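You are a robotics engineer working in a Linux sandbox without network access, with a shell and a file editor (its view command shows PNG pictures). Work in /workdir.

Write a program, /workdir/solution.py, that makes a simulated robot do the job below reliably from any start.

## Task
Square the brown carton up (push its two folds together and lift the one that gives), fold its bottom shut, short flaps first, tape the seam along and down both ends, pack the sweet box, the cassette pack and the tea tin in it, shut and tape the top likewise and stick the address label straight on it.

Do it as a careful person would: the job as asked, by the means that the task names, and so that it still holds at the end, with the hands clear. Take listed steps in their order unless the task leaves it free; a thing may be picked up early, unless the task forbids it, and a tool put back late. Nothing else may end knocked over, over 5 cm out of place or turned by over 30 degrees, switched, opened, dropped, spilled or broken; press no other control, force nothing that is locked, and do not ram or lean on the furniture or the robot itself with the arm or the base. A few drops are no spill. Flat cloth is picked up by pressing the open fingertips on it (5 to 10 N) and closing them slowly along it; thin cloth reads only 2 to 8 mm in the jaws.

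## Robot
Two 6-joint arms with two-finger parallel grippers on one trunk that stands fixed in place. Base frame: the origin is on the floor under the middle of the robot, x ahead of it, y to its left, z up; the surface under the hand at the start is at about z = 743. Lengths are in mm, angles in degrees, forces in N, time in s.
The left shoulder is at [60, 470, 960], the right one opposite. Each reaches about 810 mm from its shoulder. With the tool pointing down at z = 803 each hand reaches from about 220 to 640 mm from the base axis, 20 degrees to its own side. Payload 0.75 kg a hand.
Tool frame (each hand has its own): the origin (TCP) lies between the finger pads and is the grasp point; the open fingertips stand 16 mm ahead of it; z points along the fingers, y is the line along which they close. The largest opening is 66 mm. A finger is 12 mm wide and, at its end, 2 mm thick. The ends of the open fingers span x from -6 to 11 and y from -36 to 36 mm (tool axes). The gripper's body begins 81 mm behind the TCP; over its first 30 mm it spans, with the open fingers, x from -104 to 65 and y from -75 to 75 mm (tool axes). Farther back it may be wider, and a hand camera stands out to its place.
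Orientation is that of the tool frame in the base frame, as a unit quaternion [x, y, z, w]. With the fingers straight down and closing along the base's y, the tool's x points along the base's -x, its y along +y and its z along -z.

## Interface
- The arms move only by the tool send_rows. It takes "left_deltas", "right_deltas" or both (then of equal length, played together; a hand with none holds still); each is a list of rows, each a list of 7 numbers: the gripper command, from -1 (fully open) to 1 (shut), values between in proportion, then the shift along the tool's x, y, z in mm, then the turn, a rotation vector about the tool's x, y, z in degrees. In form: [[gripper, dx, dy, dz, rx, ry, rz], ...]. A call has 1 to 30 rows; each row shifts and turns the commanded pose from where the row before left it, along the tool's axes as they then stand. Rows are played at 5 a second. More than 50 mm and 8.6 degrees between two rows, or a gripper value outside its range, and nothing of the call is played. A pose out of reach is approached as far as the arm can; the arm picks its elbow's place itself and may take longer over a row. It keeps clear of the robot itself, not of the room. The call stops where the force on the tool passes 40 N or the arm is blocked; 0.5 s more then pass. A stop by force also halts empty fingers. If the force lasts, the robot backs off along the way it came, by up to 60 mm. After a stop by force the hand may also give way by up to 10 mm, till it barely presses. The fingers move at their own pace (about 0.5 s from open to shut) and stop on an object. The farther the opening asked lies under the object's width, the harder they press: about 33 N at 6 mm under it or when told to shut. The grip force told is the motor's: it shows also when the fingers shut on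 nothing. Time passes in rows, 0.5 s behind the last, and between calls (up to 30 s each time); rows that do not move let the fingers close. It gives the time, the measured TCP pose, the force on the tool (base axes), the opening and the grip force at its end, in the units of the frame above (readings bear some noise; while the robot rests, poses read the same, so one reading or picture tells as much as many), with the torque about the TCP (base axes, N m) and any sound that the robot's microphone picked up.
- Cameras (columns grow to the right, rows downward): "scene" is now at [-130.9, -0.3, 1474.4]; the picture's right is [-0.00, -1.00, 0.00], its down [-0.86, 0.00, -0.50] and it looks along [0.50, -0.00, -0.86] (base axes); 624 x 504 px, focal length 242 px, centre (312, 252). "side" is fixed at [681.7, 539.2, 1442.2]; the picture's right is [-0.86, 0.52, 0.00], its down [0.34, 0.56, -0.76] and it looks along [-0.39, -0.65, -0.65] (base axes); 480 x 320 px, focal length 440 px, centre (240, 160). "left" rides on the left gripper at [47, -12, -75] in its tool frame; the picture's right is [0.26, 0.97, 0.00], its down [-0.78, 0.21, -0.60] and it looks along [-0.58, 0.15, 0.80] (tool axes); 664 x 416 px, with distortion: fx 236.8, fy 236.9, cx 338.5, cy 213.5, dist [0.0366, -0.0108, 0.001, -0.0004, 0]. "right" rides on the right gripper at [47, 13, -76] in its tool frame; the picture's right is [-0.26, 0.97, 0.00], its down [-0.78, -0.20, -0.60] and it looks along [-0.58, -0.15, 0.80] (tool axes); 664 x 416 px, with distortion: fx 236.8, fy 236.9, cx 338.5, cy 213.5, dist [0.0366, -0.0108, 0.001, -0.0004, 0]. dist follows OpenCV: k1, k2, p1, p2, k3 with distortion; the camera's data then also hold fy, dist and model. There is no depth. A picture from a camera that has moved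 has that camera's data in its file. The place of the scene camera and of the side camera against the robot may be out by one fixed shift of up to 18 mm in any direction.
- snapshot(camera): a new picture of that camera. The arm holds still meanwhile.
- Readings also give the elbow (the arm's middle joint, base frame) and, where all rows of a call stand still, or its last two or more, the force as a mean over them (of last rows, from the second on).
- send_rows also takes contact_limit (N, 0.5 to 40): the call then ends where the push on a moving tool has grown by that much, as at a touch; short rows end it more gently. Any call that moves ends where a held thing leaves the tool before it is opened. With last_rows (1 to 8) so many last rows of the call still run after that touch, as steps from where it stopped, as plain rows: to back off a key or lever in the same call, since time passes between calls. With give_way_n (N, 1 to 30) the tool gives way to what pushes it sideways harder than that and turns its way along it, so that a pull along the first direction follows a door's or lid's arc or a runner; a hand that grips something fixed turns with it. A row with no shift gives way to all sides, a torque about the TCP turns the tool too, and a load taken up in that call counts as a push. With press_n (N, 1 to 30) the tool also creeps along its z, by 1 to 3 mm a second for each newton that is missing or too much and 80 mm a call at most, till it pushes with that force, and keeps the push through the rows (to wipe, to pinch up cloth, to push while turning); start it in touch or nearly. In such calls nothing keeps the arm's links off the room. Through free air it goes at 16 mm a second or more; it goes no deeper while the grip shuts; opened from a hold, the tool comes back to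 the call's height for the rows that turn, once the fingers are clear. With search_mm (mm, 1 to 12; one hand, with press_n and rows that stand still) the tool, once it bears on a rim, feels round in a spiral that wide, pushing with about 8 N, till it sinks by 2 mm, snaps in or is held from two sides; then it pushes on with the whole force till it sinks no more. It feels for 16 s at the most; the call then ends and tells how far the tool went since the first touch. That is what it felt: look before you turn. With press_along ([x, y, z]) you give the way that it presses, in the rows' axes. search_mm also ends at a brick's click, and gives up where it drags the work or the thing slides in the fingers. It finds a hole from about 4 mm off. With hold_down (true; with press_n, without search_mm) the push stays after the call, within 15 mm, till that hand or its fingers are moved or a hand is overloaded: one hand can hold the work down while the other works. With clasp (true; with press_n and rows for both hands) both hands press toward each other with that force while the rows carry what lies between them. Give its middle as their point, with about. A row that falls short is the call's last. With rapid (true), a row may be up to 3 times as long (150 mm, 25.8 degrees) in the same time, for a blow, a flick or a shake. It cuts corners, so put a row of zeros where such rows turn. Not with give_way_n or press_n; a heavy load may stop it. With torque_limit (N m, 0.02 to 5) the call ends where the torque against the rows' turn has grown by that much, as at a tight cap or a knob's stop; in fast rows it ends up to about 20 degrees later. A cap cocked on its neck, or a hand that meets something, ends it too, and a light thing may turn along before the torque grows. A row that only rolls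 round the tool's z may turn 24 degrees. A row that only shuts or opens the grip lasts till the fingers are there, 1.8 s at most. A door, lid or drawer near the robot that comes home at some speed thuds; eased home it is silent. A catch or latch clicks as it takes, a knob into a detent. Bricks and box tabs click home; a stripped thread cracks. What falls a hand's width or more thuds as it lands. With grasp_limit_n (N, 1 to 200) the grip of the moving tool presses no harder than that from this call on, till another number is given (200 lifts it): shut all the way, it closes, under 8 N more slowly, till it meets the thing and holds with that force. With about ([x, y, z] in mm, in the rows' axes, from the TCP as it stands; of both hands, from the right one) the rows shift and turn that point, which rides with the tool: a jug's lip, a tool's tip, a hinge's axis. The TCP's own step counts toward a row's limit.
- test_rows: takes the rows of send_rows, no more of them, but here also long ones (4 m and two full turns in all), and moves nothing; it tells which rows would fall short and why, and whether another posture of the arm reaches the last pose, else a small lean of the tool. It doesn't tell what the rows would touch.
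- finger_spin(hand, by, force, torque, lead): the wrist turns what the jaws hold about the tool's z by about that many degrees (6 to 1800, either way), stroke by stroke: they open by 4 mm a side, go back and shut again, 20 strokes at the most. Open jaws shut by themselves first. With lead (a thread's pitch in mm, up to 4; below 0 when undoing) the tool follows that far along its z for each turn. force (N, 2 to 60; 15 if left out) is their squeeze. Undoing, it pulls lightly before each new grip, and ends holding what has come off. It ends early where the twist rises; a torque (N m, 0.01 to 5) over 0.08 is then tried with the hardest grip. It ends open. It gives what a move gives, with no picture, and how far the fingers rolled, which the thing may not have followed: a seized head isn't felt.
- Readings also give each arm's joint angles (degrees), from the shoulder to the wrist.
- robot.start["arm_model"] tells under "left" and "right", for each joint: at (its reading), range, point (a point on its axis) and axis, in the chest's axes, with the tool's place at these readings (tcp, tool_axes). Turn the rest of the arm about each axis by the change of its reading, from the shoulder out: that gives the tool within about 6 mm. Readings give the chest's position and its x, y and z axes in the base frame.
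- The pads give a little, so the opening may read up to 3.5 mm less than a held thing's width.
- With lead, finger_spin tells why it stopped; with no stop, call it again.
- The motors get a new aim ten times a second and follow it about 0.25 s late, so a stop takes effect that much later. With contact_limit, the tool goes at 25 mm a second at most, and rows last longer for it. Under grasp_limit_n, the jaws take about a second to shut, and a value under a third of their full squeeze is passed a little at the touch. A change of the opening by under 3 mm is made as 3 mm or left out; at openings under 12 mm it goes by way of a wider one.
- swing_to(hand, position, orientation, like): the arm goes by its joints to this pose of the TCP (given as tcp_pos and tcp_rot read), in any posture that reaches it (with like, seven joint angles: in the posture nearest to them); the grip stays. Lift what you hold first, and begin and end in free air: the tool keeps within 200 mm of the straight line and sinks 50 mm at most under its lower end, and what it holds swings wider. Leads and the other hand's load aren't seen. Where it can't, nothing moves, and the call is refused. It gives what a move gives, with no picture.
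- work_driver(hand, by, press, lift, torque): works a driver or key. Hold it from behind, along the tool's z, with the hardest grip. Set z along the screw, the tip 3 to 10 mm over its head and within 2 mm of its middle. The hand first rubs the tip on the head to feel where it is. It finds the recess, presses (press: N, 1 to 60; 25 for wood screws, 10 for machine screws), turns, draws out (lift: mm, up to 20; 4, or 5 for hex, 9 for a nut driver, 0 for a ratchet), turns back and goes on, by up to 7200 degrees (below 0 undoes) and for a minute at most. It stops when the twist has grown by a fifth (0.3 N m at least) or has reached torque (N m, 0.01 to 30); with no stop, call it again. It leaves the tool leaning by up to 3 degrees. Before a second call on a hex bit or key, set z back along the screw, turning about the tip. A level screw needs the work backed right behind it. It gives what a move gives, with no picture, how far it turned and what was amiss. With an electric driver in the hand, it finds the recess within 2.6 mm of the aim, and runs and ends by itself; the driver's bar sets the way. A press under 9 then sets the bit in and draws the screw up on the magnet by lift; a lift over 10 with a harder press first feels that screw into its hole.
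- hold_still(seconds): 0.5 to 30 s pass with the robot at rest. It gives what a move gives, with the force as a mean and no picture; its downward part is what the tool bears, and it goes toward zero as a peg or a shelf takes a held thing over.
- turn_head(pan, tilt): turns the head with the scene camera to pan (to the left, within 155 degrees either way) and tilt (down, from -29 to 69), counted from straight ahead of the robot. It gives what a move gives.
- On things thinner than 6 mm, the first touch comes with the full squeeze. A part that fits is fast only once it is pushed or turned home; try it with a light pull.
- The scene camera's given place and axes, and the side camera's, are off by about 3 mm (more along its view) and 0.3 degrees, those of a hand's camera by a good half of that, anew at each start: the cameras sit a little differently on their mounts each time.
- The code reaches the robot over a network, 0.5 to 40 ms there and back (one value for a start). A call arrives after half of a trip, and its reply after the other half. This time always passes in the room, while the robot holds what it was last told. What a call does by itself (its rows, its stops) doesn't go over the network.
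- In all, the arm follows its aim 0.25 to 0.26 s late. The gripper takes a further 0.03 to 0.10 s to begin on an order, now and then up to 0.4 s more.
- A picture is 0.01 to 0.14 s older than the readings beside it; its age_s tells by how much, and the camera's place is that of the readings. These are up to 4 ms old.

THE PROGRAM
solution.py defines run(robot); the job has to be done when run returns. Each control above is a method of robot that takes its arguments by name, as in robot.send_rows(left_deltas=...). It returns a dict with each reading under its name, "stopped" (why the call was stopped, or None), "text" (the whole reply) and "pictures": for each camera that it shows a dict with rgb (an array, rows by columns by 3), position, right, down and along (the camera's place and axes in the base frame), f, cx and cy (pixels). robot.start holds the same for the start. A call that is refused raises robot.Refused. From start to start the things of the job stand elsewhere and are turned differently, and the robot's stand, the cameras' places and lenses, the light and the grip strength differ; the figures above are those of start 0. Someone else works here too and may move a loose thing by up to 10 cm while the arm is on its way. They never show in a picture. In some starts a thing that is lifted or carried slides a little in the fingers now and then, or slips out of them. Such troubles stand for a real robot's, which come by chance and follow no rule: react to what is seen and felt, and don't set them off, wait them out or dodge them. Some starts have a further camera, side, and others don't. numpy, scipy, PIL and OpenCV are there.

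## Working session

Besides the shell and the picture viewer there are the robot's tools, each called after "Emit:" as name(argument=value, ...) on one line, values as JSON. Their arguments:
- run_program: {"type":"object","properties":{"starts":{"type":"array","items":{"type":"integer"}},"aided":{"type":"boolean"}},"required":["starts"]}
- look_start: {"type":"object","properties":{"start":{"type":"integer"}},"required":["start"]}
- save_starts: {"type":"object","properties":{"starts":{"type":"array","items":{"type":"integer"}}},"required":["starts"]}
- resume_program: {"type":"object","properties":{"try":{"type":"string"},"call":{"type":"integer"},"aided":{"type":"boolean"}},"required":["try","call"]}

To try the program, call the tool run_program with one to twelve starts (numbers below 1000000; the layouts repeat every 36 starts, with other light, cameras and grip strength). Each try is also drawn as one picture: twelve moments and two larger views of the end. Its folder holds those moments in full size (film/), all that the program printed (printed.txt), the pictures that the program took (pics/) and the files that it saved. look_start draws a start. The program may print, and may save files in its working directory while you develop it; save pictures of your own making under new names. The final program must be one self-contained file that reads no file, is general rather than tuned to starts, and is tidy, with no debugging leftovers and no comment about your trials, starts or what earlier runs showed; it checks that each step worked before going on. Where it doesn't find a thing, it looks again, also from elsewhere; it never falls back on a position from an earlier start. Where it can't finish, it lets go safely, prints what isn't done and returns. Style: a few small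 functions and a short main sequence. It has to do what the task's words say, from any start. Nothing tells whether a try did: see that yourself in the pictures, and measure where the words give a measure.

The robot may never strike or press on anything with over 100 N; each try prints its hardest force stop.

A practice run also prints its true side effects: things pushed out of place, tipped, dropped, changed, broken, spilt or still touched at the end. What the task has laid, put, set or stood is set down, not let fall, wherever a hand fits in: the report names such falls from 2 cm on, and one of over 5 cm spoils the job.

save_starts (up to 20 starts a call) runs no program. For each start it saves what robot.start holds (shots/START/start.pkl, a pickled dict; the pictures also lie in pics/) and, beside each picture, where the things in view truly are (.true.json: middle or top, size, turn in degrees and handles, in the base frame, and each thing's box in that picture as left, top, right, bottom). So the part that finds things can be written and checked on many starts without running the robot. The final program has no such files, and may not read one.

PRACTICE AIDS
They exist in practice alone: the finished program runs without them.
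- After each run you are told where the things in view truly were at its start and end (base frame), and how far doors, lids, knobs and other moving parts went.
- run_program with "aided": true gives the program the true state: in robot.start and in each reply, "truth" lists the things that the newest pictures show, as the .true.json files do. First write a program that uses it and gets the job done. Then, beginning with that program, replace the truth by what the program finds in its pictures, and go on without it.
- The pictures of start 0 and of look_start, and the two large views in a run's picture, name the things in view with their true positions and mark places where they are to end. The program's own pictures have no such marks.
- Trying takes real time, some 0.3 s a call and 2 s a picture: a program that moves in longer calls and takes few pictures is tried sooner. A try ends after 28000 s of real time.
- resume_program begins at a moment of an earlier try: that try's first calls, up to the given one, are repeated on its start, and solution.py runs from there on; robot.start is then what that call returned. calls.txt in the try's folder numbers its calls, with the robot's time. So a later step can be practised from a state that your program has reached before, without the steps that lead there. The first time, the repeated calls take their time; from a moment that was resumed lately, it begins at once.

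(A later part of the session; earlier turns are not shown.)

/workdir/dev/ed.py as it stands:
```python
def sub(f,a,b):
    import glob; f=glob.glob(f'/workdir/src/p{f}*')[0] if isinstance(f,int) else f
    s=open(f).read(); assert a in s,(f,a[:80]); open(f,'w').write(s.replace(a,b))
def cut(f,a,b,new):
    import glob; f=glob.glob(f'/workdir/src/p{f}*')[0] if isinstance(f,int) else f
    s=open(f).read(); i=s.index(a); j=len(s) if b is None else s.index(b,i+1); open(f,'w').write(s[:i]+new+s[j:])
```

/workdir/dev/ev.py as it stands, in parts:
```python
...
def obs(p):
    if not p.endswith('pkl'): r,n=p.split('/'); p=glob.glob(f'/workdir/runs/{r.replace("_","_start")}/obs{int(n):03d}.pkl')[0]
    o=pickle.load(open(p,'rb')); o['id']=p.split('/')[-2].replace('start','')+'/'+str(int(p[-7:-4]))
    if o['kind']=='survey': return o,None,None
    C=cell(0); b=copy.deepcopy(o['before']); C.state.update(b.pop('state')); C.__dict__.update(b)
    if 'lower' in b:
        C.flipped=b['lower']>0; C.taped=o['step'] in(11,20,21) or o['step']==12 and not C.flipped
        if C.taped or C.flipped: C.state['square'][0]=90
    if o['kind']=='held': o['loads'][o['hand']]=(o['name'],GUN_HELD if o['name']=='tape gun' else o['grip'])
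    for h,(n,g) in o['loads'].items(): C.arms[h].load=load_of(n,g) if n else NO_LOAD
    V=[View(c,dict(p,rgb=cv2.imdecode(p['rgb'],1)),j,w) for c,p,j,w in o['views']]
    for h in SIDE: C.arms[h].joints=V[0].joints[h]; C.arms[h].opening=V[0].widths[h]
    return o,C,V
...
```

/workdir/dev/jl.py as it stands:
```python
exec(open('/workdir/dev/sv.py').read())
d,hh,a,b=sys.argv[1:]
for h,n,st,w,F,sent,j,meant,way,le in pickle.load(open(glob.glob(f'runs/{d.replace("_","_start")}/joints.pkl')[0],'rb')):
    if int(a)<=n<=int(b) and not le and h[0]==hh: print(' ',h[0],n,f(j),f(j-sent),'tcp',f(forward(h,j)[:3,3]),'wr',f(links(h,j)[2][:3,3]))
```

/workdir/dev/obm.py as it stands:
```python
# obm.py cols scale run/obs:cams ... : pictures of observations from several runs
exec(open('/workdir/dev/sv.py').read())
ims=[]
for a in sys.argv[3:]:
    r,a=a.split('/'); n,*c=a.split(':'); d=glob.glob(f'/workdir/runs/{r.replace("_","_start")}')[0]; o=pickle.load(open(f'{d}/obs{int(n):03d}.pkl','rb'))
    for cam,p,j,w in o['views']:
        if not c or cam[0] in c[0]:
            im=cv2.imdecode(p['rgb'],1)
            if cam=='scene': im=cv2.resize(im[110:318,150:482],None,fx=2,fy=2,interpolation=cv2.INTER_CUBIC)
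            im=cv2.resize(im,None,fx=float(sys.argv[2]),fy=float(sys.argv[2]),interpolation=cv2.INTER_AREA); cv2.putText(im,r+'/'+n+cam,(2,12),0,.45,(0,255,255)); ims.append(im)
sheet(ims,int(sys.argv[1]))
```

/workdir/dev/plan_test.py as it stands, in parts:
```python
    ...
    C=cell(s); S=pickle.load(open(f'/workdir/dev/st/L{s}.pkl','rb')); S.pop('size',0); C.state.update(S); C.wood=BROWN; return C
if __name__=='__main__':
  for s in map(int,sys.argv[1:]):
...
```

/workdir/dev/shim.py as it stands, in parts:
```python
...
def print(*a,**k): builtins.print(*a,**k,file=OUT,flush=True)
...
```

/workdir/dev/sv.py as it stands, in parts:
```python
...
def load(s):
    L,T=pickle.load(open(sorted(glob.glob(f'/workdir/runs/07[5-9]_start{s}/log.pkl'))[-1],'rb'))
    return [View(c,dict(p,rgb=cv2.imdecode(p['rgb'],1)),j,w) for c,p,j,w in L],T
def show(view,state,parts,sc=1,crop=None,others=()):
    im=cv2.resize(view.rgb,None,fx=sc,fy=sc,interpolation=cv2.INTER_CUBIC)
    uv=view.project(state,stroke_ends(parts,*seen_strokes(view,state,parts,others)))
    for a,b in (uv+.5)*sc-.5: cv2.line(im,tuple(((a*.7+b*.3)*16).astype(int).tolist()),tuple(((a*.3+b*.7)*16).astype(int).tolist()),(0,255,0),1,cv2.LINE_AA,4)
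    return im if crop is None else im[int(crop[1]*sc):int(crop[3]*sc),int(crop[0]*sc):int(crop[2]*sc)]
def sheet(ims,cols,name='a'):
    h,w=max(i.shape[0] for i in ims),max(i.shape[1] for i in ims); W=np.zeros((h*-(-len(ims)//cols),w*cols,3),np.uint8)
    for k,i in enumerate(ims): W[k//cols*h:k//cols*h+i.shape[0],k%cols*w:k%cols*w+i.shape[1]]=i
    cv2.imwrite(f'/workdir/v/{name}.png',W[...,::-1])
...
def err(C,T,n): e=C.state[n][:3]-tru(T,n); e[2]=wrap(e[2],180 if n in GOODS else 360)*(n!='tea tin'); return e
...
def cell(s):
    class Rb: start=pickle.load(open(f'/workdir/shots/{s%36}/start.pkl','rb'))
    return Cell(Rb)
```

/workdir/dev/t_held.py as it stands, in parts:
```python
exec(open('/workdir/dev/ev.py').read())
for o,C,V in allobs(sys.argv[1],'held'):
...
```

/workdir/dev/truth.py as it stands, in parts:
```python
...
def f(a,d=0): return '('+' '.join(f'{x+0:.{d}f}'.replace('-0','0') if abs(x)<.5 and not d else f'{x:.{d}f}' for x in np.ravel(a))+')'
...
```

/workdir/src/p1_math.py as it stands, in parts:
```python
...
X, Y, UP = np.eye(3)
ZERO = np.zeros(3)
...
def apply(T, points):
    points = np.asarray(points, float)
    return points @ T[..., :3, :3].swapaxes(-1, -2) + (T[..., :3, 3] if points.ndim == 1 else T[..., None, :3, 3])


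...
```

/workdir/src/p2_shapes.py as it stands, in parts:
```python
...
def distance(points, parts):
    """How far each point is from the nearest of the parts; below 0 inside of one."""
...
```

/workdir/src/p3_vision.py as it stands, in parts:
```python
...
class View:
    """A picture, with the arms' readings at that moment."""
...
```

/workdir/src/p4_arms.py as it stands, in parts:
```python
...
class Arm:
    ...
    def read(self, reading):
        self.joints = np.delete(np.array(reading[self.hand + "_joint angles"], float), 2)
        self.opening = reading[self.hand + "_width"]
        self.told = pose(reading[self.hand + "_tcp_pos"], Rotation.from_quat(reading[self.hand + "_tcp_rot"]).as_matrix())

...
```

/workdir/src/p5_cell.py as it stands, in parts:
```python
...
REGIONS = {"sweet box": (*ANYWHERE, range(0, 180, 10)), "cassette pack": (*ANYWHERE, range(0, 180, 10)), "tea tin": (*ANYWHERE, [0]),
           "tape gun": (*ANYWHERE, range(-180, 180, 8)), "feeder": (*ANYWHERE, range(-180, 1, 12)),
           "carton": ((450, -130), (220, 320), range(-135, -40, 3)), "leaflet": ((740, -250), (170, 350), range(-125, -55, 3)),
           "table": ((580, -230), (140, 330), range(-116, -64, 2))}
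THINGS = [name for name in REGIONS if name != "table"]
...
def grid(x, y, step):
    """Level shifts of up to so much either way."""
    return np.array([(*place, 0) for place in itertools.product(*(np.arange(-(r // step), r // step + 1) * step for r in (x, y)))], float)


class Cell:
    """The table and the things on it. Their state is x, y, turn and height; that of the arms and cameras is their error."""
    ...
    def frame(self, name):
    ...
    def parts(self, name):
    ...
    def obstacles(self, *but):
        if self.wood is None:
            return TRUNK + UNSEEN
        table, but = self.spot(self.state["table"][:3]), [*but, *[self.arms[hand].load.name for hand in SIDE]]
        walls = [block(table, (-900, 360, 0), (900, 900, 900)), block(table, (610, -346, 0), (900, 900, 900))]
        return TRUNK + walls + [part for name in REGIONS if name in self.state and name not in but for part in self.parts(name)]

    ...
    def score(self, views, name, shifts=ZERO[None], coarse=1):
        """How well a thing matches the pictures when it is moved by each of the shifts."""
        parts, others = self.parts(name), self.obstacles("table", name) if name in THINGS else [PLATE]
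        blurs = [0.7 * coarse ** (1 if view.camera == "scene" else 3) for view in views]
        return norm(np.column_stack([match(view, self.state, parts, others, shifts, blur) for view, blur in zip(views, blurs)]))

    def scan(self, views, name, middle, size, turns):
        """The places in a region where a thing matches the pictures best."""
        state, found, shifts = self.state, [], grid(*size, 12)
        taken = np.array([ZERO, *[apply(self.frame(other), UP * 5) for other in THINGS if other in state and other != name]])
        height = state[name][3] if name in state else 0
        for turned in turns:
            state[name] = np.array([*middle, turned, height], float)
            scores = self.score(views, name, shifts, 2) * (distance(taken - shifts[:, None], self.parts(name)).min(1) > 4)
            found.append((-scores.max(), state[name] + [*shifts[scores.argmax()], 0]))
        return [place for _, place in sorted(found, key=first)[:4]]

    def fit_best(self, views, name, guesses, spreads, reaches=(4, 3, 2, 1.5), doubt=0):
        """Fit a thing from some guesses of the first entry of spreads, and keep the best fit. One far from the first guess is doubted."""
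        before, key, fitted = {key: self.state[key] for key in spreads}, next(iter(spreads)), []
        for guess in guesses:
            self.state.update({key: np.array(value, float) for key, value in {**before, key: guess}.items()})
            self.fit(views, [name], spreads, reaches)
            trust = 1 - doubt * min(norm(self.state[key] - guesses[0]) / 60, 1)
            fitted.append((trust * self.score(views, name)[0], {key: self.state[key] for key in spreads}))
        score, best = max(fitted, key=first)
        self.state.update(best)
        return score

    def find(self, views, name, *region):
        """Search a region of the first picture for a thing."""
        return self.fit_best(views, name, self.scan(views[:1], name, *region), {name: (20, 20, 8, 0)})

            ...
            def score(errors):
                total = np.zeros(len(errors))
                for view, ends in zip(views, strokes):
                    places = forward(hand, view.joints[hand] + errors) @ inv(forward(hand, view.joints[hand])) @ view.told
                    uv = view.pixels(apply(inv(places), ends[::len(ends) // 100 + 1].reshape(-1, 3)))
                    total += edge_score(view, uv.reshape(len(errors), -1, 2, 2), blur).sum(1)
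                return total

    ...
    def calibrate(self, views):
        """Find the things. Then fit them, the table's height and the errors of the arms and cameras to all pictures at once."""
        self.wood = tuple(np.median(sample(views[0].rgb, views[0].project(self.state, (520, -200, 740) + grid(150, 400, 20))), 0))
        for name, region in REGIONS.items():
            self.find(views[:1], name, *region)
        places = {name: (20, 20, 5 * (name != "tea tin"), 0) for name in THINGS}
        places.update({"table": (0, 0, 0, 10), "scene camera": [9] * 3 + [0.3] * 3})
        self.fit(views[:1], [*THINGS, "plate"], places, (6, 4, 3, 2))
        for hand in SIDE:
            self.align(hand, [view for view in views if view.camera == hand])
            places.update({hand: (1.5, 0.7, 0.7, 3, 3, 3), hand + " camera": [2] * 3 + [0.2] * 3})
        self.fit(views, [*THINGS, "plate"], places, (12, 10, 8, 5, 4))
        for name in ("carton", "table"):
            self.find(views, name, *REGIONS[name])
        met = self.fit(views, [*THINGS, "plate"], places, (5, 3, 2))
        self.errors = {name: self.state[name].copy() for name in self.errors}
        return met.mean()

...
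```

Emit:
run_program(starts=[0,11,19,24], aided=true)

```text
start 0: the program ran to its end; ended at 375 s after 196 calls; force stops 4, the hardest at 52 N; side effects: pc tea is still touched; pc sweet is still touched; pc tapes is still touched; picture: runs/092_start0/film.png
truly, at the start (base frame, mm): brown carton middle [287.0, -198.0, 744.0], turned -100.0 degrees; sweet box middle [368.0, -5.0, 761.0], turned -19.0 degrees; brown carton inside top [241.0, -189.0, 821.0], turned -100.0 degrees; cassette pack middle [385.0, 96.0, 778.0], turned -13.0 degrees; tea tin middle [399.0, 199.0, 778.0], turned 161.0 degrees; address label middle [524.0, -9.0, 818.0], turned -82.0 degrees; brown carton front top flap middle [377.0, -214.0, 744.0], turned to 0.0 degrees (shut 90.0, open 0.0); brown carton left top flap middle [380.0, -179.0, 751.0], turned to 0.0 degrees (shut 90.0, open 0.0); brown carton back top flap middle [350.0, -361.0, 754.0], turned to 0.0 degrees (shut 90.0, open 0.0); brown carton left wall middle [294.0, -163.0, 751.0], turned to 2.0 degrees (shut 90.0, open 0.0); brown carton back wall middle [260.0, -345.0, 754.0], turned to 178.0 degrees (shut 90.0, open 0.0); label feeder middle [562.0, -3.0, 780.0], turned -82.0 degrees; brown carton left bottom flap middle [208.0, -147.0, 751.0], turned to 0.0 degrees (shut 90.0, open 0.0); brown carton front bottom flap middle [198.0, -181.0, 744.0], turned to 0.0 degrees (shut 90.0, open 0.0); brown carton back bottom flap middle [171.0, -329.0, 754.0], turned to 0.0 degrees (shut 90.0, open 0.0); brown carton leaflet middle [665.0, -411.0, 875.0], turned -97.0 degrees
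truly, at the end (base frame, mm): brown carton middle [340.0, -151.0, 744.0], turned -97.0 degrees; sweet box middle [-49.0, -1.0, 851.0], turned 30.0 degrees; brown carton inside top [293.0, -145.0, 821.0], turned -97.0 degrees; cassette pack middle [52.0, -80.0, 868.0], turned -180.0 degrees; tea tin middle [52.0, 76.0, 868.0], turned 160.0 degrees; address label middle [524.0, -9.0, 818.0], turned -82.0 degrees; red tape gun middle [367.0, -628.0, 772.0], turned 2.0 degrees; brown carton right top flap middle [403.0, -345.0, 747.0], turned to -0.0 degrees (shut 90.0, open 0.0); brown carton back wall middle [321.0, -299.0, 754.0], turned to 178.0 degrees (shut 90.0, open 0.0); brown carton back top flap middle [411.0, -311.0, 754.0], turned to 0.0 degrees (shut 90.0, open 0.0); brown carton back bottom flap middle [230.0, -288.0, 754.0], turned to 0.0 degrees (shut 90.0, open 0.0); brown carton leaflet middle [665.0, -411.0, 875.0], turned -97.0 degrees
truly, parts that move: brown carton front top flap turns from 90 (shut) to 0 (open) degrees: 0 at the start, 0 to 0 on the way, 0 at the end; brown carton left top flap turns from 90 (shut) to 0 (open) degrees: 0 at the start, 0 to 0 on the way, 0 at the end; brown carton back top flap turns from 90 (shut) to 0 (open) degrees: 0 at the start, 0 to 0 on the way, 0 at the end; brown carton left wall turns from 90 (shut) to 0 (open) degrees: 2 at the start, 2 to 2 on the way, 2 at the end; brown carton back wall turns from 90 (shut) to 0 (open) degrees: 178 at the start, 178 to 178 on the way, 178 at the end; brown carton left bottom flap turns from 90 (shut) to 0 (open) degrees: 0 at the start, 0 to 0 on the way, 0 at the end; brown carton front bottom flap turns from 90 (shut) to 0 (open) degrees: 0 at the start, 0 to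 0.1 on the way, 0.1 at the end; brown carton back bottom flap turns from 90 (shut) to 0 (open) degrees: 0 at the start, 0 to 0 on the way, 0 at the end

start 11: the program ran to its end; ended at 1061 s after 491 calls; force stops 0; side effects: none; picture: runs/092_start11/film.png
truly, at the start (base frame, mm): brown carton middle [380.0, 9.0, 745.0], turned -91.0 degrees; sweet box middle [442.0, 231.0, 761.0], turned -141.0 degrees; brown carton inside top [333.0, 9.0, 821.0], turned -91.0 degrees; cassette pack middle [306.0, 297.0, 778.0], turned -71.0 degrees; tea tin middle [585.0, 190.0, 778.0], turned 13.0 degrees; address label middle [552.0, 307.0, 818.0], turned -89.0 degrees; brown carton front bottom flap middle [289.0, 10.0, 745.0], turned to 0.0 degrees (shut 90.0, open 0.0); label feeder middle [590.0, 308.0, 780.0], turned -89.0 degrees; brown carton left bottom flap middle [293.0, 45.0, 751.0], turned to 0.0 degrees (shut 90.0, open 0.0); brown carton back bottom flap middle [287.0, -140.0, 754.0], turned to 0.0 degrees (shut 90.0, open 0.0); brown carton left wall middle [381.0, 44.0, 751.0], turned to 2.0 degrees (shut 90.0, open 0.0); brown carton back wall middle [378.0, -141.0, 754.0], turned to 178.0 degrees (shut 90.0, open 0.0); brown carton left top flap middle [468.0, 43.0, 751.0], turned to 0.0 degrees (shut 90.0, open 0.0); brown carton front top flap middle [472.0, 8.0, 745.0], turned to 0.0 degrees (shut 90.0, open 0.0); brown carton back top flap middle [470.0, -142.0, 754.0], turned to 0.0 degrees (shut 90.0, open 0.0)
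truly, at the end (base frame, mm): address label middle [384.0, -136.0, 853.0], turned -128.0 degrees; red tape gun middle [495.0, -341.0, 772.0], turned 27.0 degrees; brown carton back top flap middle [378.0, -148.0, 851.0], turned to 90.3 degrees (shut 90.0, open 0.0); brown carton back wall middle [354.0, -178.0, 798.0], turned to 89.3 degrees (shut 90.0, open 0.0); brown carton right top flap middle [461.0, -166.0, 847.0], turned to 89.9 degrees (shut 90.0, open 0.0); label feeder middle [591.0, 307.0, 780.0], turned -88.0 degrees; brown carton right wall middle [490.0, -191.0, 798.0], turned to 90.7 degrees (shut 90.0, open 0.0)
truly, parts that move: brown carton front bottom flap turns from 90 (shut) to 0 (open) degrees: 0 at the start, -1.5 to 90.8 on the way, 90 at the end; brown carton left bottom flap turns from 90 (shut) to 0 (open) degrees: 0 at the start, 0 to 156.3 on the way, 89.7 at the end; brown carton back bottom flap turns from 90 (shut) to 0 (open) degrees: 0 at the start, -1.5 to 90.9 on the way, 90 at the end; brown carton left wall turns from 90 (shut) to 0 (open) degrees: 2 at the start, 2 to 135 on the way, 90.7 at the end; brown carton back wall turns from 90 (shut) to 0 (open) degrees: 178 at the start, 45 to 178 on the way, 89.3 at the end; brown carton left top flap turns from 90 (shut) to 0 (open) degrees: 0 at the start, 0 to 109.2 on the way, 89.9 at the end; brown carton front top flap turns from 90 (shut) to 0 (open) degrees: 0 at the start, -99.9 to 90.3 on the way, 90.2 at the end; brown carton back top flap turns from 90 (shut) to 0 (open) degrees: 0 at the start, -110.1 to 90.3 on the way, 90.3 at the end

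start 19: the program ran to its end; ended at 1024 s after 481 calls; force stops 0; side effects: none; picture: runs/092_start19/film.png
truly, at the start (base frame, mm): brown carton middle [357.0, -69.0, 744.0], turned -75.0 degrees; sweet box middle [402.0, 111.0, 760.0], turned 166.0 degrees; brown carton inside top [312.0, -81.0, 821.0], turned -75.0 degrees; cassette pack middle [527.0, 364.0, 777.0], turned 175.0 degrees; tea tin middle [319.0, 251.0, 777.0], turned -9.0 degrees; address label middle [529.0, 218.0, 817.0], turned -104.0 degrees; brown carton left wall middle [348.0, -35.0, 751.0], turned to 2.0 degrees (shut 90.0, open 0.0); brown carton left bottom flap middle [264.0, -57.0, 751.0], turned to 0.0 degrees (shut 90.0, open 0.0); brown carton front bottom flap middle [269.0, -92.0, 744.0], turned to 0.0 degrees (shut 90.0, open 0.0); brown carton left top flap middle [433.0, -12.0, 751.0], turned to 0.0 degrees (shut 90.0, open 0.0); brown carton front top flap middle [446.0, -45.0, 744.0], turned to 0.0 degrees (shut 90.0, open 0.0); brown carton back wall middle [396.0, -214.0, 753.0], turned to 178.0 degrees (shut 90.0, open 0.0); brown carton back bottom flap middle [308.0, -237.0, 753.0], turned to 0.0 degrees (shut 90.0, open 0.0); brown carton back top flap middle [484.0, -190.0, 753.0], turned to 0.0 degrees (shut 90.0, open 0.0); label feeder middle [566.0, 209.0, 780.0], turned -104.0 degrees; brown carton leaflet middle [768.0, -67.0, 875.0], turned -89.0 degrees
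truly, at the end (base frame, mm): brown carton middle [441.0, -95.0, 797.0], turned -44.0 degrees; address label middle [367.0, -172.0, 852.0], turned -133.0 degrees; red tape gun middle [488.0, -448.0, 771.0], turned 30.0 degrees; brown carton back top flap middle [362.0, -179.0, 850.0], turned to 90.3 degrees (shut 90.0, open 0.0); brown carton right top flap middle [442.0, -201.0, 847.0], turned to 89.9 degrees (shut 90.0, open 0.0); brown carton back wall middle [335.0, -206.0, 797.0], turned to 90.3 degrees (shut 90.0, open 0.0); brown carton right wall middle [469.0, -228.0, 797.0], turned to 89.7 degrees (shut 90.0, open 0.0)
truly, parts that move: brown carton left wall turns from 90 (shut) to 0 (open) degrees: 2 at the start, 2 to 135 on the way, 89.7 at the end; brown carton left bottom flap turns from 90 (shut) to 0 (open) degrees: 0 at the start, 0 to 155.3 on the way, 89.7 at the end; brown carton front bottom flap turns from 90 (shut) to 0 (open) degrees: 0 at the start, -1.5 to 91 on the way, 90 at the end; brown carton left top flap turns from 90 (shut) to 0 (open) degrees: 0 at the start, 0 to 104.1 on the way, 89.9 at the end; brown carton front top flap turns from 90 (shut) to 0 (open) degrees: 0 at the start, -100.3 to 90.3 on the way, 90.2 at the end; brown carton back wall turns from 90 (shut) to 0 (open) degrees: 178 at the start, 45 to 178 on the way, 90.3 at the end; brown carton back bottom flap turns from 90 (shut) to 0 (open) degrees: 0 at the start, -1.4 to 90.9 on the way, 90 at the end; brown carton back top flap turns from 90 (shut) to 0 (open) degrees: 0 at the start, -112.4 to 90.3 on the way, 90.3 at the end

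start 24: the program ran to its end; ended at 327 s after 150 calls; force stops 0; side effects: pc tea is still touched; pc sweet is still touched; pc tapes is still touched; picture: runs/092_start24/film.png
truly, at the start (base frame, mm): brown carton middle [422.0, -131.0, 740.0], turned -92.0 degrees; sweet box middle [373.0, 61.0, 756.0], turned 0.0 degrees; brown carton inside top [375.0, -129.0, 816.0], turned -92.0 degrees; cassette pack middle [364.0, 234.0, 773.0], turned 50.0 degrees; tea tin middle [560.0, 238.0, 773.0], turned -143.0 degrees; address label middle [552.0, 111.0, 813.0], turned -92.0 degrees; brown carton left bottom flap middle [336.0, -93.0, 746.0], turned to 0.0 degrees (shut 90.0, open 0.0); brown carton front bottom flap middle [331.0, -128.0, 740.0], turned to 0.0 degrees (shut 90.0, open 0.0); brown carton left wall middle [423.0, -95.0, 746.0], turned to 2.0 degrees (shut 90.0, open 0.0); brown carton back bottom flap middle [326.0, -278.0, 749.0], turned to 0.0 degrees (shut 90.0, open 0.0); brown carton left top flap middle [510.0, -98.0, 746.0], turned to 0.0 degrees (shut 90.0, open 0.0); brown carton back wall middle [417.0, -280.0, 749.0], turned to 178.0 degrees (shut 90.0, open 0.0); brown carton front top flap middle [513.0, -133.0, 740.0], turned to 0.0 degrees (shut 90.0, open 0.0); brown carton right bottom flap middle [329.0, -313.0, 742.0], turned to -0.0 degrees (shut 90.0, open 0.0); brown carton back top flap middle [509.0, -283.0, 749.0], turned to 0.0 degrees (shut 90.0, open 0.0); label feeder middle [590.0, 110.0, 775.0], turned -92.0 degrees
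truly, at the end (base frame, mm): sweet box middle [-54.0, -2.0, 851.0], turned 30.0 degrees; cassette pack middle [49.0, -78.0, 868.0], turned 0.0 degrees; tea tin middle [49.0, 76.0, 868.0], turned 156.0 degrees; address label middle [552.0, 111.0, 813.0], turned -92.0 degrees; red tape gun middle [424.0, -522.0, 767.0], turned 8.0 degrees
truly, parts that move: brown carton left bottom flap turns from 90 (shut) to 0 (open) degrees: 0 at the start, 0 to 0 on the way, 0 at the end; brown carton front bottom flap turns from 90 (shut) to 0 (open) degrees: 0 at the start, 0 to 0 on the way, 0 at the end; brown carton left wall turns from 90 (shut) to 0 (open) degrees: 2 at the start, 2 to 2 on the way, 2 at the end; brown carton back bottom flap turns from 90 (shut) to 0 (open) degrees: 0 at the start, 0 to 0 on the way, 0 at the end; brown carton left top flap turns from 90 (shut) to 0 (open) degrees: 0 at the start, 0 to 0.5 on the way, 0.4 at the end; brown carton back wall turns from 90 (shut) to 0 (open) degrees: 178 at the start, 178 to 178 on the way, 178 at the end; brown carton front top flap turns from 90 (shut) to 0 (open) degrees: 0 at the start, 0 to 0 on the way, -0 at the end; brown carton right bottom flap turns from 90 (shut) to 0 (open) degrees: -0 at the start, -0 to -0 on the way, -0 at the end
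```

```bash
cd /workdir && W=700 ./outs | grep -v "m fold\|m hold\|m aside\|m leave" | sed 's/ m \([a-z]*\) [0-9]* ([^)]*)([^)]*)/ \1/'
```

```text
== 092_start0
0:survey@1  dz (-1.9)
 plan g6(367 -626 3) s5(330 -155 -90) t5(385 -185 -40)
1:shelve@53 2:shelve@71 3:shelve@87 4:shove_gun@102 5:drag@116    !! 122 stopped in row 4 (right hand): the force on the tool passed its limit at 52 N (the re [0.2, -0.4, 1.2] [0.1, 0.3, 6.1]
FAILED stopped in row 4 (right hand): the force on the tool passed its limit  drag follow follow
   !! 150 stopped in row 3 (right hand): the force on the tool passed its limit at 40 N (the re [-3.4, 5.5, 0.4] [2.6, 2.3, 7.9]
FAILED stopped in row 3 (right hand): the force on the tool passed its limit  drag follow follow
   !! 167 stopped in row 3 (right hand): the force on the tool passed its limit at 40 N (the re [-3.2, 5.2, 1.0] [6.1, 1.6, 3.9]
FAILED stopped in row 3 (right hand): the force on the tool passed its limit  drag follow follow
   !! 183 stopped in row 4 (right hand): the force on the tool passed its limit at 42 N (the re [-1.2, 2.9, 8.0] [-1.9, 0.0, 8.3]
FAILED stopped in row 4 (right hand): the force on the tool passed its limit  drag follow follow
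Not done: making room, and all that follows it (stopped in row 4 (right hand): the force on the tool passed its limit at 42 N (the readings are from after the stop); the commanded pose is now the measured one).
cpu 92 t 374.9
== 092_start11
0:survey@1  dz (2.2) tape(-1 5 0) cart(1 4 0)
 plan g11(489 -340 27) s6(355 -5 -90) t8(410 -110 -40)
 near (3 1 -2)(0 0 1) rol (154 6 -63) 90 (-57 -20 27) 21.8
[226 rip, rip] [227 rip, rip]  up (5 3 4)(-3 2 -3) rol (24 7 13) 105 (-57 -23 25) 21.8
[229 rip, rip, rip, rip]  along (2 -7 -4)(-2 1 5) rol (-142 13 -6) 90 (-56 -18 22) 21.8
[231 rip]  down (-4 4 -2)(0 0 -2) rol (-131 15 -50) 89 (-54 -19 22) 23.2
[232 snap]  cut (0 1 -7)(-2 0 2) rol (-185 -4 35) 92 (-55 -23 23) 23.4
 near (0 0 -2)(-1 0 -1) rol (153 3 -65) 91 (-58 -20 25) 21.8
[431 rip, snap, rip, rip] [432 rip, rip, rip]  up (4 2 4)(-2 1 -2) rol (27 7 14) 106 (-59 -22 23) 21.8
[434 rip, rip, rip]  along (2 -6 -2)(0 -2 -3) rol (-141 9 -14) 90 (-58 -19 20) 21.8
[436 rip, rip, snap, rip]  down (-6 5 -2)(0 -2 -9) rol (-131 8 -61) 90 (-57 -18 20) 23.7
[437 snap]  cut (0 0 -7)(1 -1 -3) rol (-184 -5 30) 92 (-58 -22 21) 23.9
20:shove_gun@459 21:label@461 22:park@484 cpu 179 t 1060.7
== 092_start19
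0:survey@1  dz (-1.2) swee(-2 4 0) cass(-3 4 0) tea (-2 4 0) tape(3 4 0) feed(-2 4 1) leaf(-1 5 0)
 plan g11(482 -440 32) s6(380 -80 -90) t8(410 -110 -40)
1:shelve@51 2:shelve@68 3:shelve@84 4:shove_gun@101 5:drag@103 6:square@119 7:roll@138 8:bend@155   o19 carto (87) (-1 100 -1 100) (381 -80 -90) err (1) (-2 -10 -22 -10) (4 2 0 0) 
9:slide@170   o20 carto (87) (-1 100 -1 100) (381 -79 -90) err (0) (5 -14 -27 -8) (1 2 0 0) 
[213 refused it found no way there; nothing moved]  near (1 1 -1)(0 0 1) rol (157 6 -60) 91 (-51 -20 21) 21.6
[221 rip, rip, rip] [222 rip, rip]  up (5 2 6)(-2 2 -1) rol (33 7 17) 106 (-50 -19 21) 21.8
[224 rip, rip, rip, rip]  along (2 -6 -4)(-2 0 0) rol (-138 9 -7) 90 (-53 -19 22) 21.6
[226 rip]  down (-8 7 0)(-6 2 -5) rol (-131 17 -42) 89 (-52 -18 21) 22.1
[227 snap]  cut (1 2 -8)(1 2 -5) rol (-175 -1 32) 91 (-51 -20 22) 22.1
[413 refused it found no way there; nothing moved]  near (1 0 -1)(0 0 5) rol (153 7 -55) 91 (-52 -21 20) 21.6
[421 rip, snap, rip, rip] [422 rip, rip]  up (5 2 5)(-2 3 -1) rol (30 6 18) 105 (-52 -19 20) 21.8
[424 rip, rip, rip, rip]  along (1 -7 -3)(-2 1 -2) rol (-138 12 -8) 89 (-55 -19 21) 21.6
[426 rip]  down (-8 8 -1)(-5 2 -7) rol (-131 15 -49) 89 (-53 -20 21) 22.6
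[427 snap]  cut (0 0 -7)(1 0 -3) rol (-175 -3 33) 91 (-53 -19 21) 22.6
  o59 held tape  slid (-6 11 0) err (3 -7 3) 20:shove_gun@449 21:label@451 22:park@474 cpu 176 t 1023.8
== 092_start24
0:survey@1  dz (0.6) tape(-7 -5 0) feed(2 -5 0) cart(173 63 3) leaf(-2 -6 0)
 plan g9(417 -527 8) s6(355 -130 -90) t7(410 -110 -40)
1:shelve@51 2:shelve@67 3:shelve@83 4:shove_gun@98 5:drag@100   o12 carto (2) (0 0 0 0) (422 -131 -92) err (0) (0 0 0 0) (177 69 0 0) 
  o13 carto (2) (0 0 0 0) (354 -130 -89) the carton is not where it should be
FAILED the carton is not where it should be drag expect locate
  o14 sought carto (616 -110 -100 0) False   
  o15 carto (2) (0 0 0 0) (616 -110 -100) the carton is not where it should be
FAILED the carton is not where it should be drag approach locate
  o16 sought carto (766 -446 -108 0) False   
FAILED the right hand does not get at the carton drag approach reach
FAILED the right hand does not get at the carton drag approach reach
Not done: making room, and all that follows it (the right hand does not get at the carton).
cpu 153 t 327.1
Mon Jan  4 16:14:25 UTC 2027
```

```bash
cd /workdir && cat > dev/idx.py <<'E'
import pickle,glob,sys
for r in sys.argv[2:]:
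    print(r,end=': ')
    for p in sorted(glob.glob(f'/workdir/runs/{r.replace("_","_start")}/obs*.pkl')):
        o=pickle.load(open(p,'rb'))
        if str(o['step']) in sys.argv[1].split(','): print(int(p[-7:-4]),f"s{o['step']}@{o['call']}",o['kind'][0],o.get('name','')[:4],end=' | ')
    print()
E
python3 dev/idx.py 10,19 092_11 092_19
```

```text
092_11: 23 s10@196 l cart | 24 s10@203 l cart | 25 s10@208 l cart | 26 s10@213 l tape | 27 s10@222 l cart | 28 s10@224 h tape | 29 s10@240 h tape | 30 s10@245 l tape | 31 s10@254 l cart | 54 s19@400 l cart | 55 s19@407 l cart | 56 s19@412 l cart | 57 s19@419 l tape | 58 s19@427 l cart | 59 s19@429 h tape | 60 s19@445 h tape | 61 s19@450 l tape | 62 s19@459 l cart | 
092_19: 22 s10@189 l cart | 23 s10@196 l cart | 24 s10@201 l cart | 25 s10@207 l tape | 26 s10@217 l cart | 27 s10@219 h tape | 28 s10@234 h tape | 29 s10@239 l tape | 30 s10@249 l cart | 53 s19@390 l cart | 54 s19@397 l cart | 55 s19@402 l cart | 56 s19@407 l tape | 57 s19@417 l cart | 58 s19@419 h tape | 59 s19@434 h tape | 60 s19@439 l tape | 61 s19@449 l cart | 
```

```bash
cd /workdir && python3 dev/obm.py 3 0.6 092_11/31 092_11/62 092_19/30 092_19/61
```

```text
(no output)
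```

View /workdir/v/a.png

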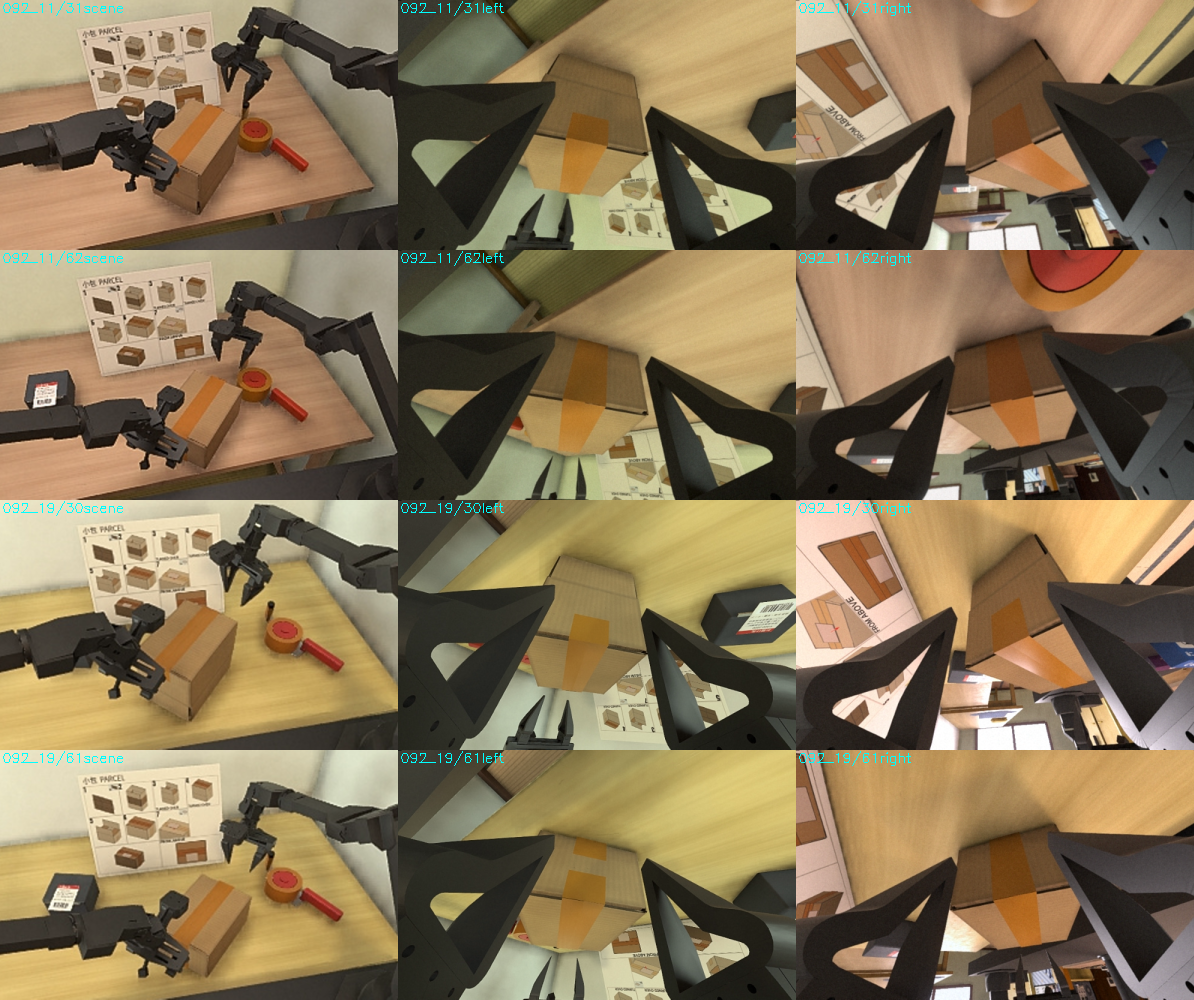

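```bash
cd /workdir; cat dev/ev.py dev/sv.py dev/survey_test.py; cat > /tmp/t.py <<'E'
exec(open('/workdir/dev/ev.py').read())
ims=[]
for a in ('092_11/31','092_11/62','092_19/30','092_19/61'):
    r,n=a.split('/'); o=pickle.load(open(f'/workdir/runs/{r.replace("_","_start")}/obs{int(n):03d}.pkl','rb'))
    print(a,o['after']['state']['carton']-o['true']['carton'])
E
OMP_NUM_THREADS=1 timeout 100 python3 /tmp/t.py
```

```text
exec(open('/workdir/dev/sv.py').read())
import copy
def obs(p):
    if not p.endswith('pkl'): r,n=p.split('/'); p=glob.glob(f'/workdir/runs/{r.replace("_","_start")}/obs{int(n):03d}.pkl')[0]
    o=pickle.load(open(p,'rb')); o['id']=p.split('/')[-2].replace('start','')+'/'+str(int(p[-7:-4]))
    if o['kind']=='survey': return o,None,None
    C=cell(0); b=copy.deepcopy(o['before']); C.state.update(b.pop('state')); C.__dict__.update(b)
    if 'lower' in b:
        C.flipped=b['lower']>0; C.taped=o['step'] in(11,20,21) or o['step']==12 and not C.flipped
        if C.taped or C.flipped: C.state['square'][0]=90
    if o['kind']=='held': o['loads'][o['hand']]=(o['name'],GUN_HELD if o['name']=='tape gun' else o['grip'])
    for h,(n,g) in o['loads'].items(): C.arms[h].load=load_of(n,g) if n else NO_LOAD
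    V=[View(c,dict(p,rgb=cv2.imdecode(p['rgb'],1)),j,w) for c,p,j,w in o['views']]
    for h in SIDE: C.arms[h].joints=V[0].joints[h]; C.arms[h].opening=V[0].widths[h]
    return o,C,V
def allobs(pat,kind,names=None):
    for p in sorted(glob.glob(f'/workdir/runs/{pat}*/obs*.pkl')):
        o=pickle.load(open(p,'rb'))
        if o['kind']==kind and (not names or o['name'] in names) and len(o['true']): yield obs(p)
def errs(C,o): return {k:C.state[k]-v for k,v in o['true'].items()}
import sys; sys.excepthook=lambda t,e,b:print(t.__name__,e,[(x.filename[-12:],x.lineno) for x in __import__("traceback").extract_tb(b,99)][-4:])
import sys,pickle,glob,time
for f in sorted(glob.glob('/workdir/src/p[1-9]*.py')): exec(compile(open(f).read(),f,'exec'))
np.set_printoptions(precision=1,suppress=True,linewidth=200)
def load(s):
    L,T=pickle.load(open(sorted(glob.glob(f'/workdir/runs/07[5-9]_start{s}/log.pkl'))[-1],'rb'))
    return [View(c,dict(p,rgb=cv2.imdecode(p['rgb'],1)),j,w) for c,p,j,w in L],T
def show(view,state,parts,sc=1,crop=None,others=()):
    im=cv2.resize(view.rgb,None,fx=sc,fy=sc,interpolation=cv2.INTER_CUBIC)
    uv=view.project(state,stroke_ends(parts,*seen_strokes(view,state,parts,others)))
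    for a,b in (uv+.5)*sc-.5: cv2.line(im,tuple(((a*.7+b*.3)*16).astype(int).tolist()),tuple(((a*.3+b*.7)*16).astype(int).tolist()),(0,255,0),1,cv2.LINE_AA,4)
    return im if crop is None else im[int(crop[1]*sc):int(crop[3]*sc),int(crop[0]*sc):int(crop[2]*sc)]
def sheet(ims,cols,name='a'):
    h,w=max(i.shape[0] for i in ims),max(i.shape[1] for i in ims); W=np.zeros((h*-(-len(ims)//cols),w*cols,3),np.uint8)
    for k,i in enumerate(ims): W[k//cols*h:k//cols*h+i.shape[0],k%cols*w:k%cols*w+i.shape[1]]=i
    cv2.imwrite(f'/workdir/v/{name}.png',W[...,::-1])
TN={'tape gun':'red tape gun','feeder':'label feeder','carton':'brown carton'}
def tru(T,n):
    t=T.get(TN.get(n,n))
    if t is None: return np.full(3,np.nan)
    return np.array([*(np.array(t['centre']))[:2],t['yaw']])
def err(C,T,n): e=C.state[n][:3]-tru(T,n); e[2]=wrap(e[2],180 if n in GOODS else 360)*(n!='tea tin'); return e
def f(a,d=0): return '('+' '.join(f'{x:.{d}f}' for x in np.ravel(a))+')'
def cell(s):
    class Rb: start=pickle.load(open(f'/workdir/shots/{s%36}/start.pkl','rb'))
    return Cell(Rb)
exec(open('/workdir/dev/sv.py').read())
for s in map(int,sys.argv[1:]):
    V,T=load(s); C=cell(s); S=C.state; t0=time.time()
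    if len(V)==20: del V[17],V[8]
    C.find_all(V[0]); t1=time.time(); m=C.calibrate(V[:-1]); C.fit(V[:-1],['table'],{'table':(20,20,3,0),'size':(20,20)},(8,6,4,3))
    print(s,f(list(C.scores.values()),2),f'met {m.mean():.2f} dz {S["table"][3]-T["sweet box"]["foot_top_z"][0]:.1f}',*[f(err(C,T,n)) for n in THINGS],f(S['table']),f(S['size']),round(t1-t0),round(time.time()-t1))
    pickle.dump(S,open(f'/workdir/dev/st/{s}.pkl','wb')); cv2.imwrite(f'/tmp/s{s:02d}.png',show(V[0],S,C.obstacles()[5:],1,(60,70,590,330))[...,::-1])
092_11/31 [-2.1 -0.5 -0.   0. ]
092_11/62 [-4.8  2.7  0.1  0. ]
092_19/30 [ 0.9  2.5 -0.4  0. ]
092_19/61 [-3.4  6.1  0.2  0. ]
```

```bash
cd /workdir && cat > dev/t_sur.py <<'E'
# t_sur.py [starts] : survey on saved pictures (latest run of each start)
exec(open('/workdir/dev/ev.py').read())
def surveys():
    D={}
    for p in sorted(glob.glob('/workdir/runs/075_*/log.pkl'))+sorted(glob.glob('/workdir/runs/*/obs001.pkl')):
        if 'obs' in p and not glob.glob(p.replace('obs001','ck1')): continue
        D[int(p.split('/')[-2].split('start')[1])]=p
    return D
def load(p):
    o=pickle.load(open(p,'rb')); L,T=(o['views'],o['T']) if 'obs' in p else o
    V=[View(c,dict(p,rgb=cv2.imdecode(p['rgb'],1)),j,w) for c,p,j,w in L]
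    if len(V)==20: del V[17],V[8]
    return V[:17],T
if __name__=='__main__' and 't_sur' in sys.argv[0]:
    D=surveys(); K=sorted(D); a=sys.argv[1:]
    for s in K[int(a[0][1])::2] if a[0][0]=='h' else map(int,a):
        V,T=load(D[s]); C=cell(s); S=C.state; t0=time.time(); m=C.calibrate(V)
        E={n:err(C,T,n) for n in THINGS}
        print(s,f'met {m:.2f} dz {S["table"][3]-T["sweet box"]["foot_top_z"][0]:.0f}',f([C.score(V,n)[0] for n in THINGS],1),*[n[:4]+f(e) for n,e in E.items() if np.abs(e).max()>4.5],round(time.time()-t0),flush=True)
E
cat > sur <<'E'
#!/bin/bash
export OMP_NUM_THREADS=1; cd /workdir; (timeout 560 python3 dev/t_sur.py h0 > /tmp/a.txt 2>&1 &  timeout 560 python3 dev/t_sur.py h1 > /tmp/b.txt 2>&1; wait); cat /tmp/a.txt /tmp/b.txt | sort -n
E
chmod +x sur; ./sur
```

```text
0 met 0.76 dz -2 (2.5 1.9 1.5 0.9 2.2 1.6 1.5) 65
1 met 0.67 dz 2 (2.3 1.3 1.5 1.3 1.9 1.7 1.8) 72
2 met 0.66 dz 0 (2.1 1.4 1.7 1.0 1.7 1.6 1.9) tape(-6 -4 0) leaf(-1 -5 -1) 64
3 met 0.71 dz -1 (2.2 1.8 1.7 1.1 2.2 1.4 1.4) 62
4 met 0.65 dz 1 (1.9 1.4 1.7 0.7 2.0 1.2 1.4) 63
5 met 0.67 dz -1 (1.9 1.4 1.4 1.0 1.8 1.6 1.7) 57
6 met 0.64 dz -1 (1.9 1.5 1.8 1.0 2.0 1.7 1.5) leaf(-1 -9 -1) 68
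7 met 0.64 dz -0 (1.9 1.2 1.5 0.9 1.8 1.4 1.6) 63
8 met 0.72 dz 1 (2.0 1.7 1.6 1.0 2.1 1.5 1.5) 68
9 met 0.65 dz 1 (2.1 1.4 1.7 0.8 2.2 1.2 1.4) 57
10 met 0.32 dz -5 (2.0 1.4 1.4 0.1 0.7 0.6 0.4) feed(49 -3 -34) cart(-359 204 -103) 67
11 met 0.61 dz 2 (1.8 1.3 1.5 1.1 1.7 1.6 1.2) tape(-1 5 -0) 70
16 met 0.68 dz 1 (2.0 1.3 1.6 0.9 2.0 1.5 1.5) tape(4 5 1) 60
17 met 0.67 dz 1 (2.1 1.1 1.7 1.1 1.8 1.5 1.6) cass(7 -4 -9) 55
19 met 0.69 dz -1 (2.2 1.1 1.5 1.1 1.9 1.6 1.5) leaf(-1 5 -0) 72
20 met 0.59 dz 3 (2.0 1.3 1.3 0.9 2.0 1.4 1.5) 63
```

```bash
cd /workdir && cat > /tmp/t.py <<'E'
exec(open('/workdir/dev/t_sur.py').read())
s=int(sys.argv[1]); V,T=load(surveys()[s]); C=cell(s); S=C.state
_f=Cell.find
def find(C,V,n,*r):
    t0=time.time(); k=_f(C,V,n,*r); print(n,len(V),f(k,2),f(S[n]),f(tru(T,n)),round(time.time()-t0,1)); return k
Cell.find=find
_s=Cell.scan
def scan(C,V,n,*r):
    g=_s(C,V,n,*r)
    if n=='carton': print(*map(f,g))
    return g
Cell.scan=scan
C.calibrate(V); pickle.dump((S,C.wood),open(f'/tmp/S{s}.pkl','wb'))
a=show(V[0],S,C.obstacles()[7:],2,(100,90,560,340)); k=C.score(V,'carton'),C.score(V[:1],'carton',coarse=2)
S['carton']=np.array([*tru(T,'carton'),0]); print(k,C.score(V,'carton'),C.score(V[:1],'carton',coarse=2)*10)
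sheet([a],1)
E
OMP_NUM_THREADS=1 timeout 200 python3 /tmp/t.py 24
```

```text
sweet box 1 (0.45) (379 64 180 0) (373 61 0) 0.8
cassette pack 1 (0.43) (370 238 51 0) (364 234 50) 0.9
tea tin 1 (0.48) (565 242 0 0) (560 238 -143) 0.1
tape gun 1 (0.52) (431 -512 8 0) (424 -522 8) 5.5
feeder 1 (0.65) (595 113 -91 0) (590 110 -92) 2.5
(354 -70 -90 0) (354 -70 -93 0) (354 -82 -87 0) (426 -130 -96 0)
carton 1 (0.35) (428 -125 -94 0) (422 -131 -92) 24.2
leaflet 1 (0.70) (761 -232 -92 0) (758 -236 -92) 1.8
table 1 (0.57) (585 -186 -92 741) (nan nan nan) 0.8
(234 74 -93 0) (402 -82 -90 0) (234 86 -96 0) (582 -70 -87 0)
carton 17 (0.71) (589 -68 -88 0) (422 -131 -92) 26.5
table 17 (1.16) (566 -192 -92 739) (nan nan nan) 1.9
(array([0.8]), array([0.2])) [1.3] [2.6]
```

View /workdir/v/a.png

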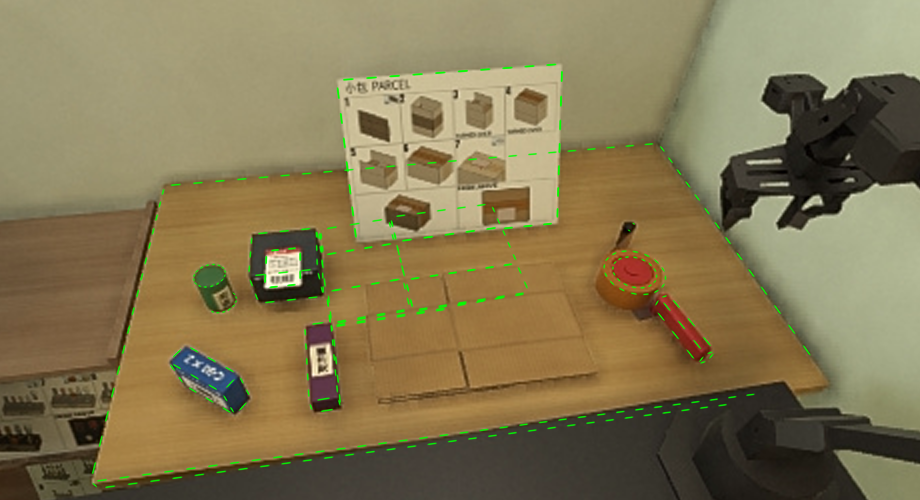

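```bash
cd /workdir && python3 - <<'E'
import sys; sys.path.insert(0,'dev')
from ed import *
cut(5,"    def scan(self","    def fit_best(",'''    def scan(self, views, name, middle, size, turns):
        """The places in a region where a thing matches the pictures best. Of many pictures, the first one makes the short list."""
        state, found, region = self.state, [], grid(*size, 12)
        taken = np.array([ZERO, *[apply(self.frame(other), UP * 5) for other in THINGS if other in state and other != name]])
        height = state[name][3] if name in state else 0
        for turned in turns:
            state[name] = np.array([*middle, turned, height], float)
            shifts = region[distance(taken - region[:, None], self.parts(name)).min(1) > 4]
            if len(views) > 3:
                shifts = shifts[np.argsort(-self.score(views[:1], name, shifts, 2))[:40]]
            scores = self.score(views, name, shifts, 2)
            found.append((-scores.max(), state[name] + [*shifts[scores.argmax()], 0]))
        return [place for _, place in sorted(found, key=first)[:4]]

''')
sub(5,'''        """Search a region of the first picture for a thing."""
        return self.fit_best(views, name, self.scan(views[:1], name, *region), {name: (20, 20, 8, 0)})''','''        """Search a region for a thing."""
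        return self.fit_best(views, name, self.scan(views, name, *region), {name: (20, 20, 8, 0)}, (6, 4, 3, 2))''')
sub(5,'''        for name in ("carton", "table"):
            self.find(views, name, *REGIONS[name])
''','''        for name, region in REGIONS.items():
            self.find(views, name, *region)
''')
E
(OMP_NUM_THREADS=1 timeout 300 python3 /tmp/t.py 24 | tail -11) & OMP_NUM_THREADS=1 python3 dev/idx.py 5 092_0 090_0; python3 dev/jl.py 092_0 r 117 123; wait
```

```text
092_0: 14 s5@120 l cart | 15 s5@133 l cart | 16 s5@140 l cart | 17 s5@147 l cart | 18 s5@164 l cart | 19 s5@181 l cart | 
090_0: 14 s5@120 l cart | 15 s5@127 l cart | 16 s5@135 l cart | 17 s5@142 l cart | 
  r 117 (-33 9 128 -3 43 -34) (-0 2 1 0 0 -1) tcp (317 -649 830) wr (321 -642 1030)
  r 118 (43 16 122 8 34 -44) (-0 -0 -0 -0 1 0) tcp (325 -207 812) wr (313 -238 1009)
  r 121 (43 21 123 9 28 -46) (-0 -0 0 -0 0 0) tcp (321 -206 778) wr (309 -237 975)
table 1 (0.57) (585 -186 -92 741) (nan nan nan) 0.9
sweet box 17 (2.09) (372 58 -0 0) (373 61 0) 4.7
cassette pack 17 (1.25) (364 232 50 0) (364 234 50) 4.5
tea tin 17 (1.21) (560 234 0 0) (560 238 -143) 0.5
tape gun 17 (0.93) (416 -524 6 0) (424 -522 8) 18.5
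feeder 17 (1.88) (591 104 -92 0) (590 110 -92) 7.0
(234 74 -93 0) (234 74 -90 0) (234 74 -96 0) (606 -142 -99 0)
carton 17 (0.97) (604 -143 -93 0) (422 -131 -92) 22.7
leaflet 17 (1.64) (754 -243 -92 0) (758 -236 -92) 5.3
table 17 (0.84) (518 -190 -92 739) (nan nan nan) 3.2
(array([1.]), array([0.3])) [1.3] [2.6]
```

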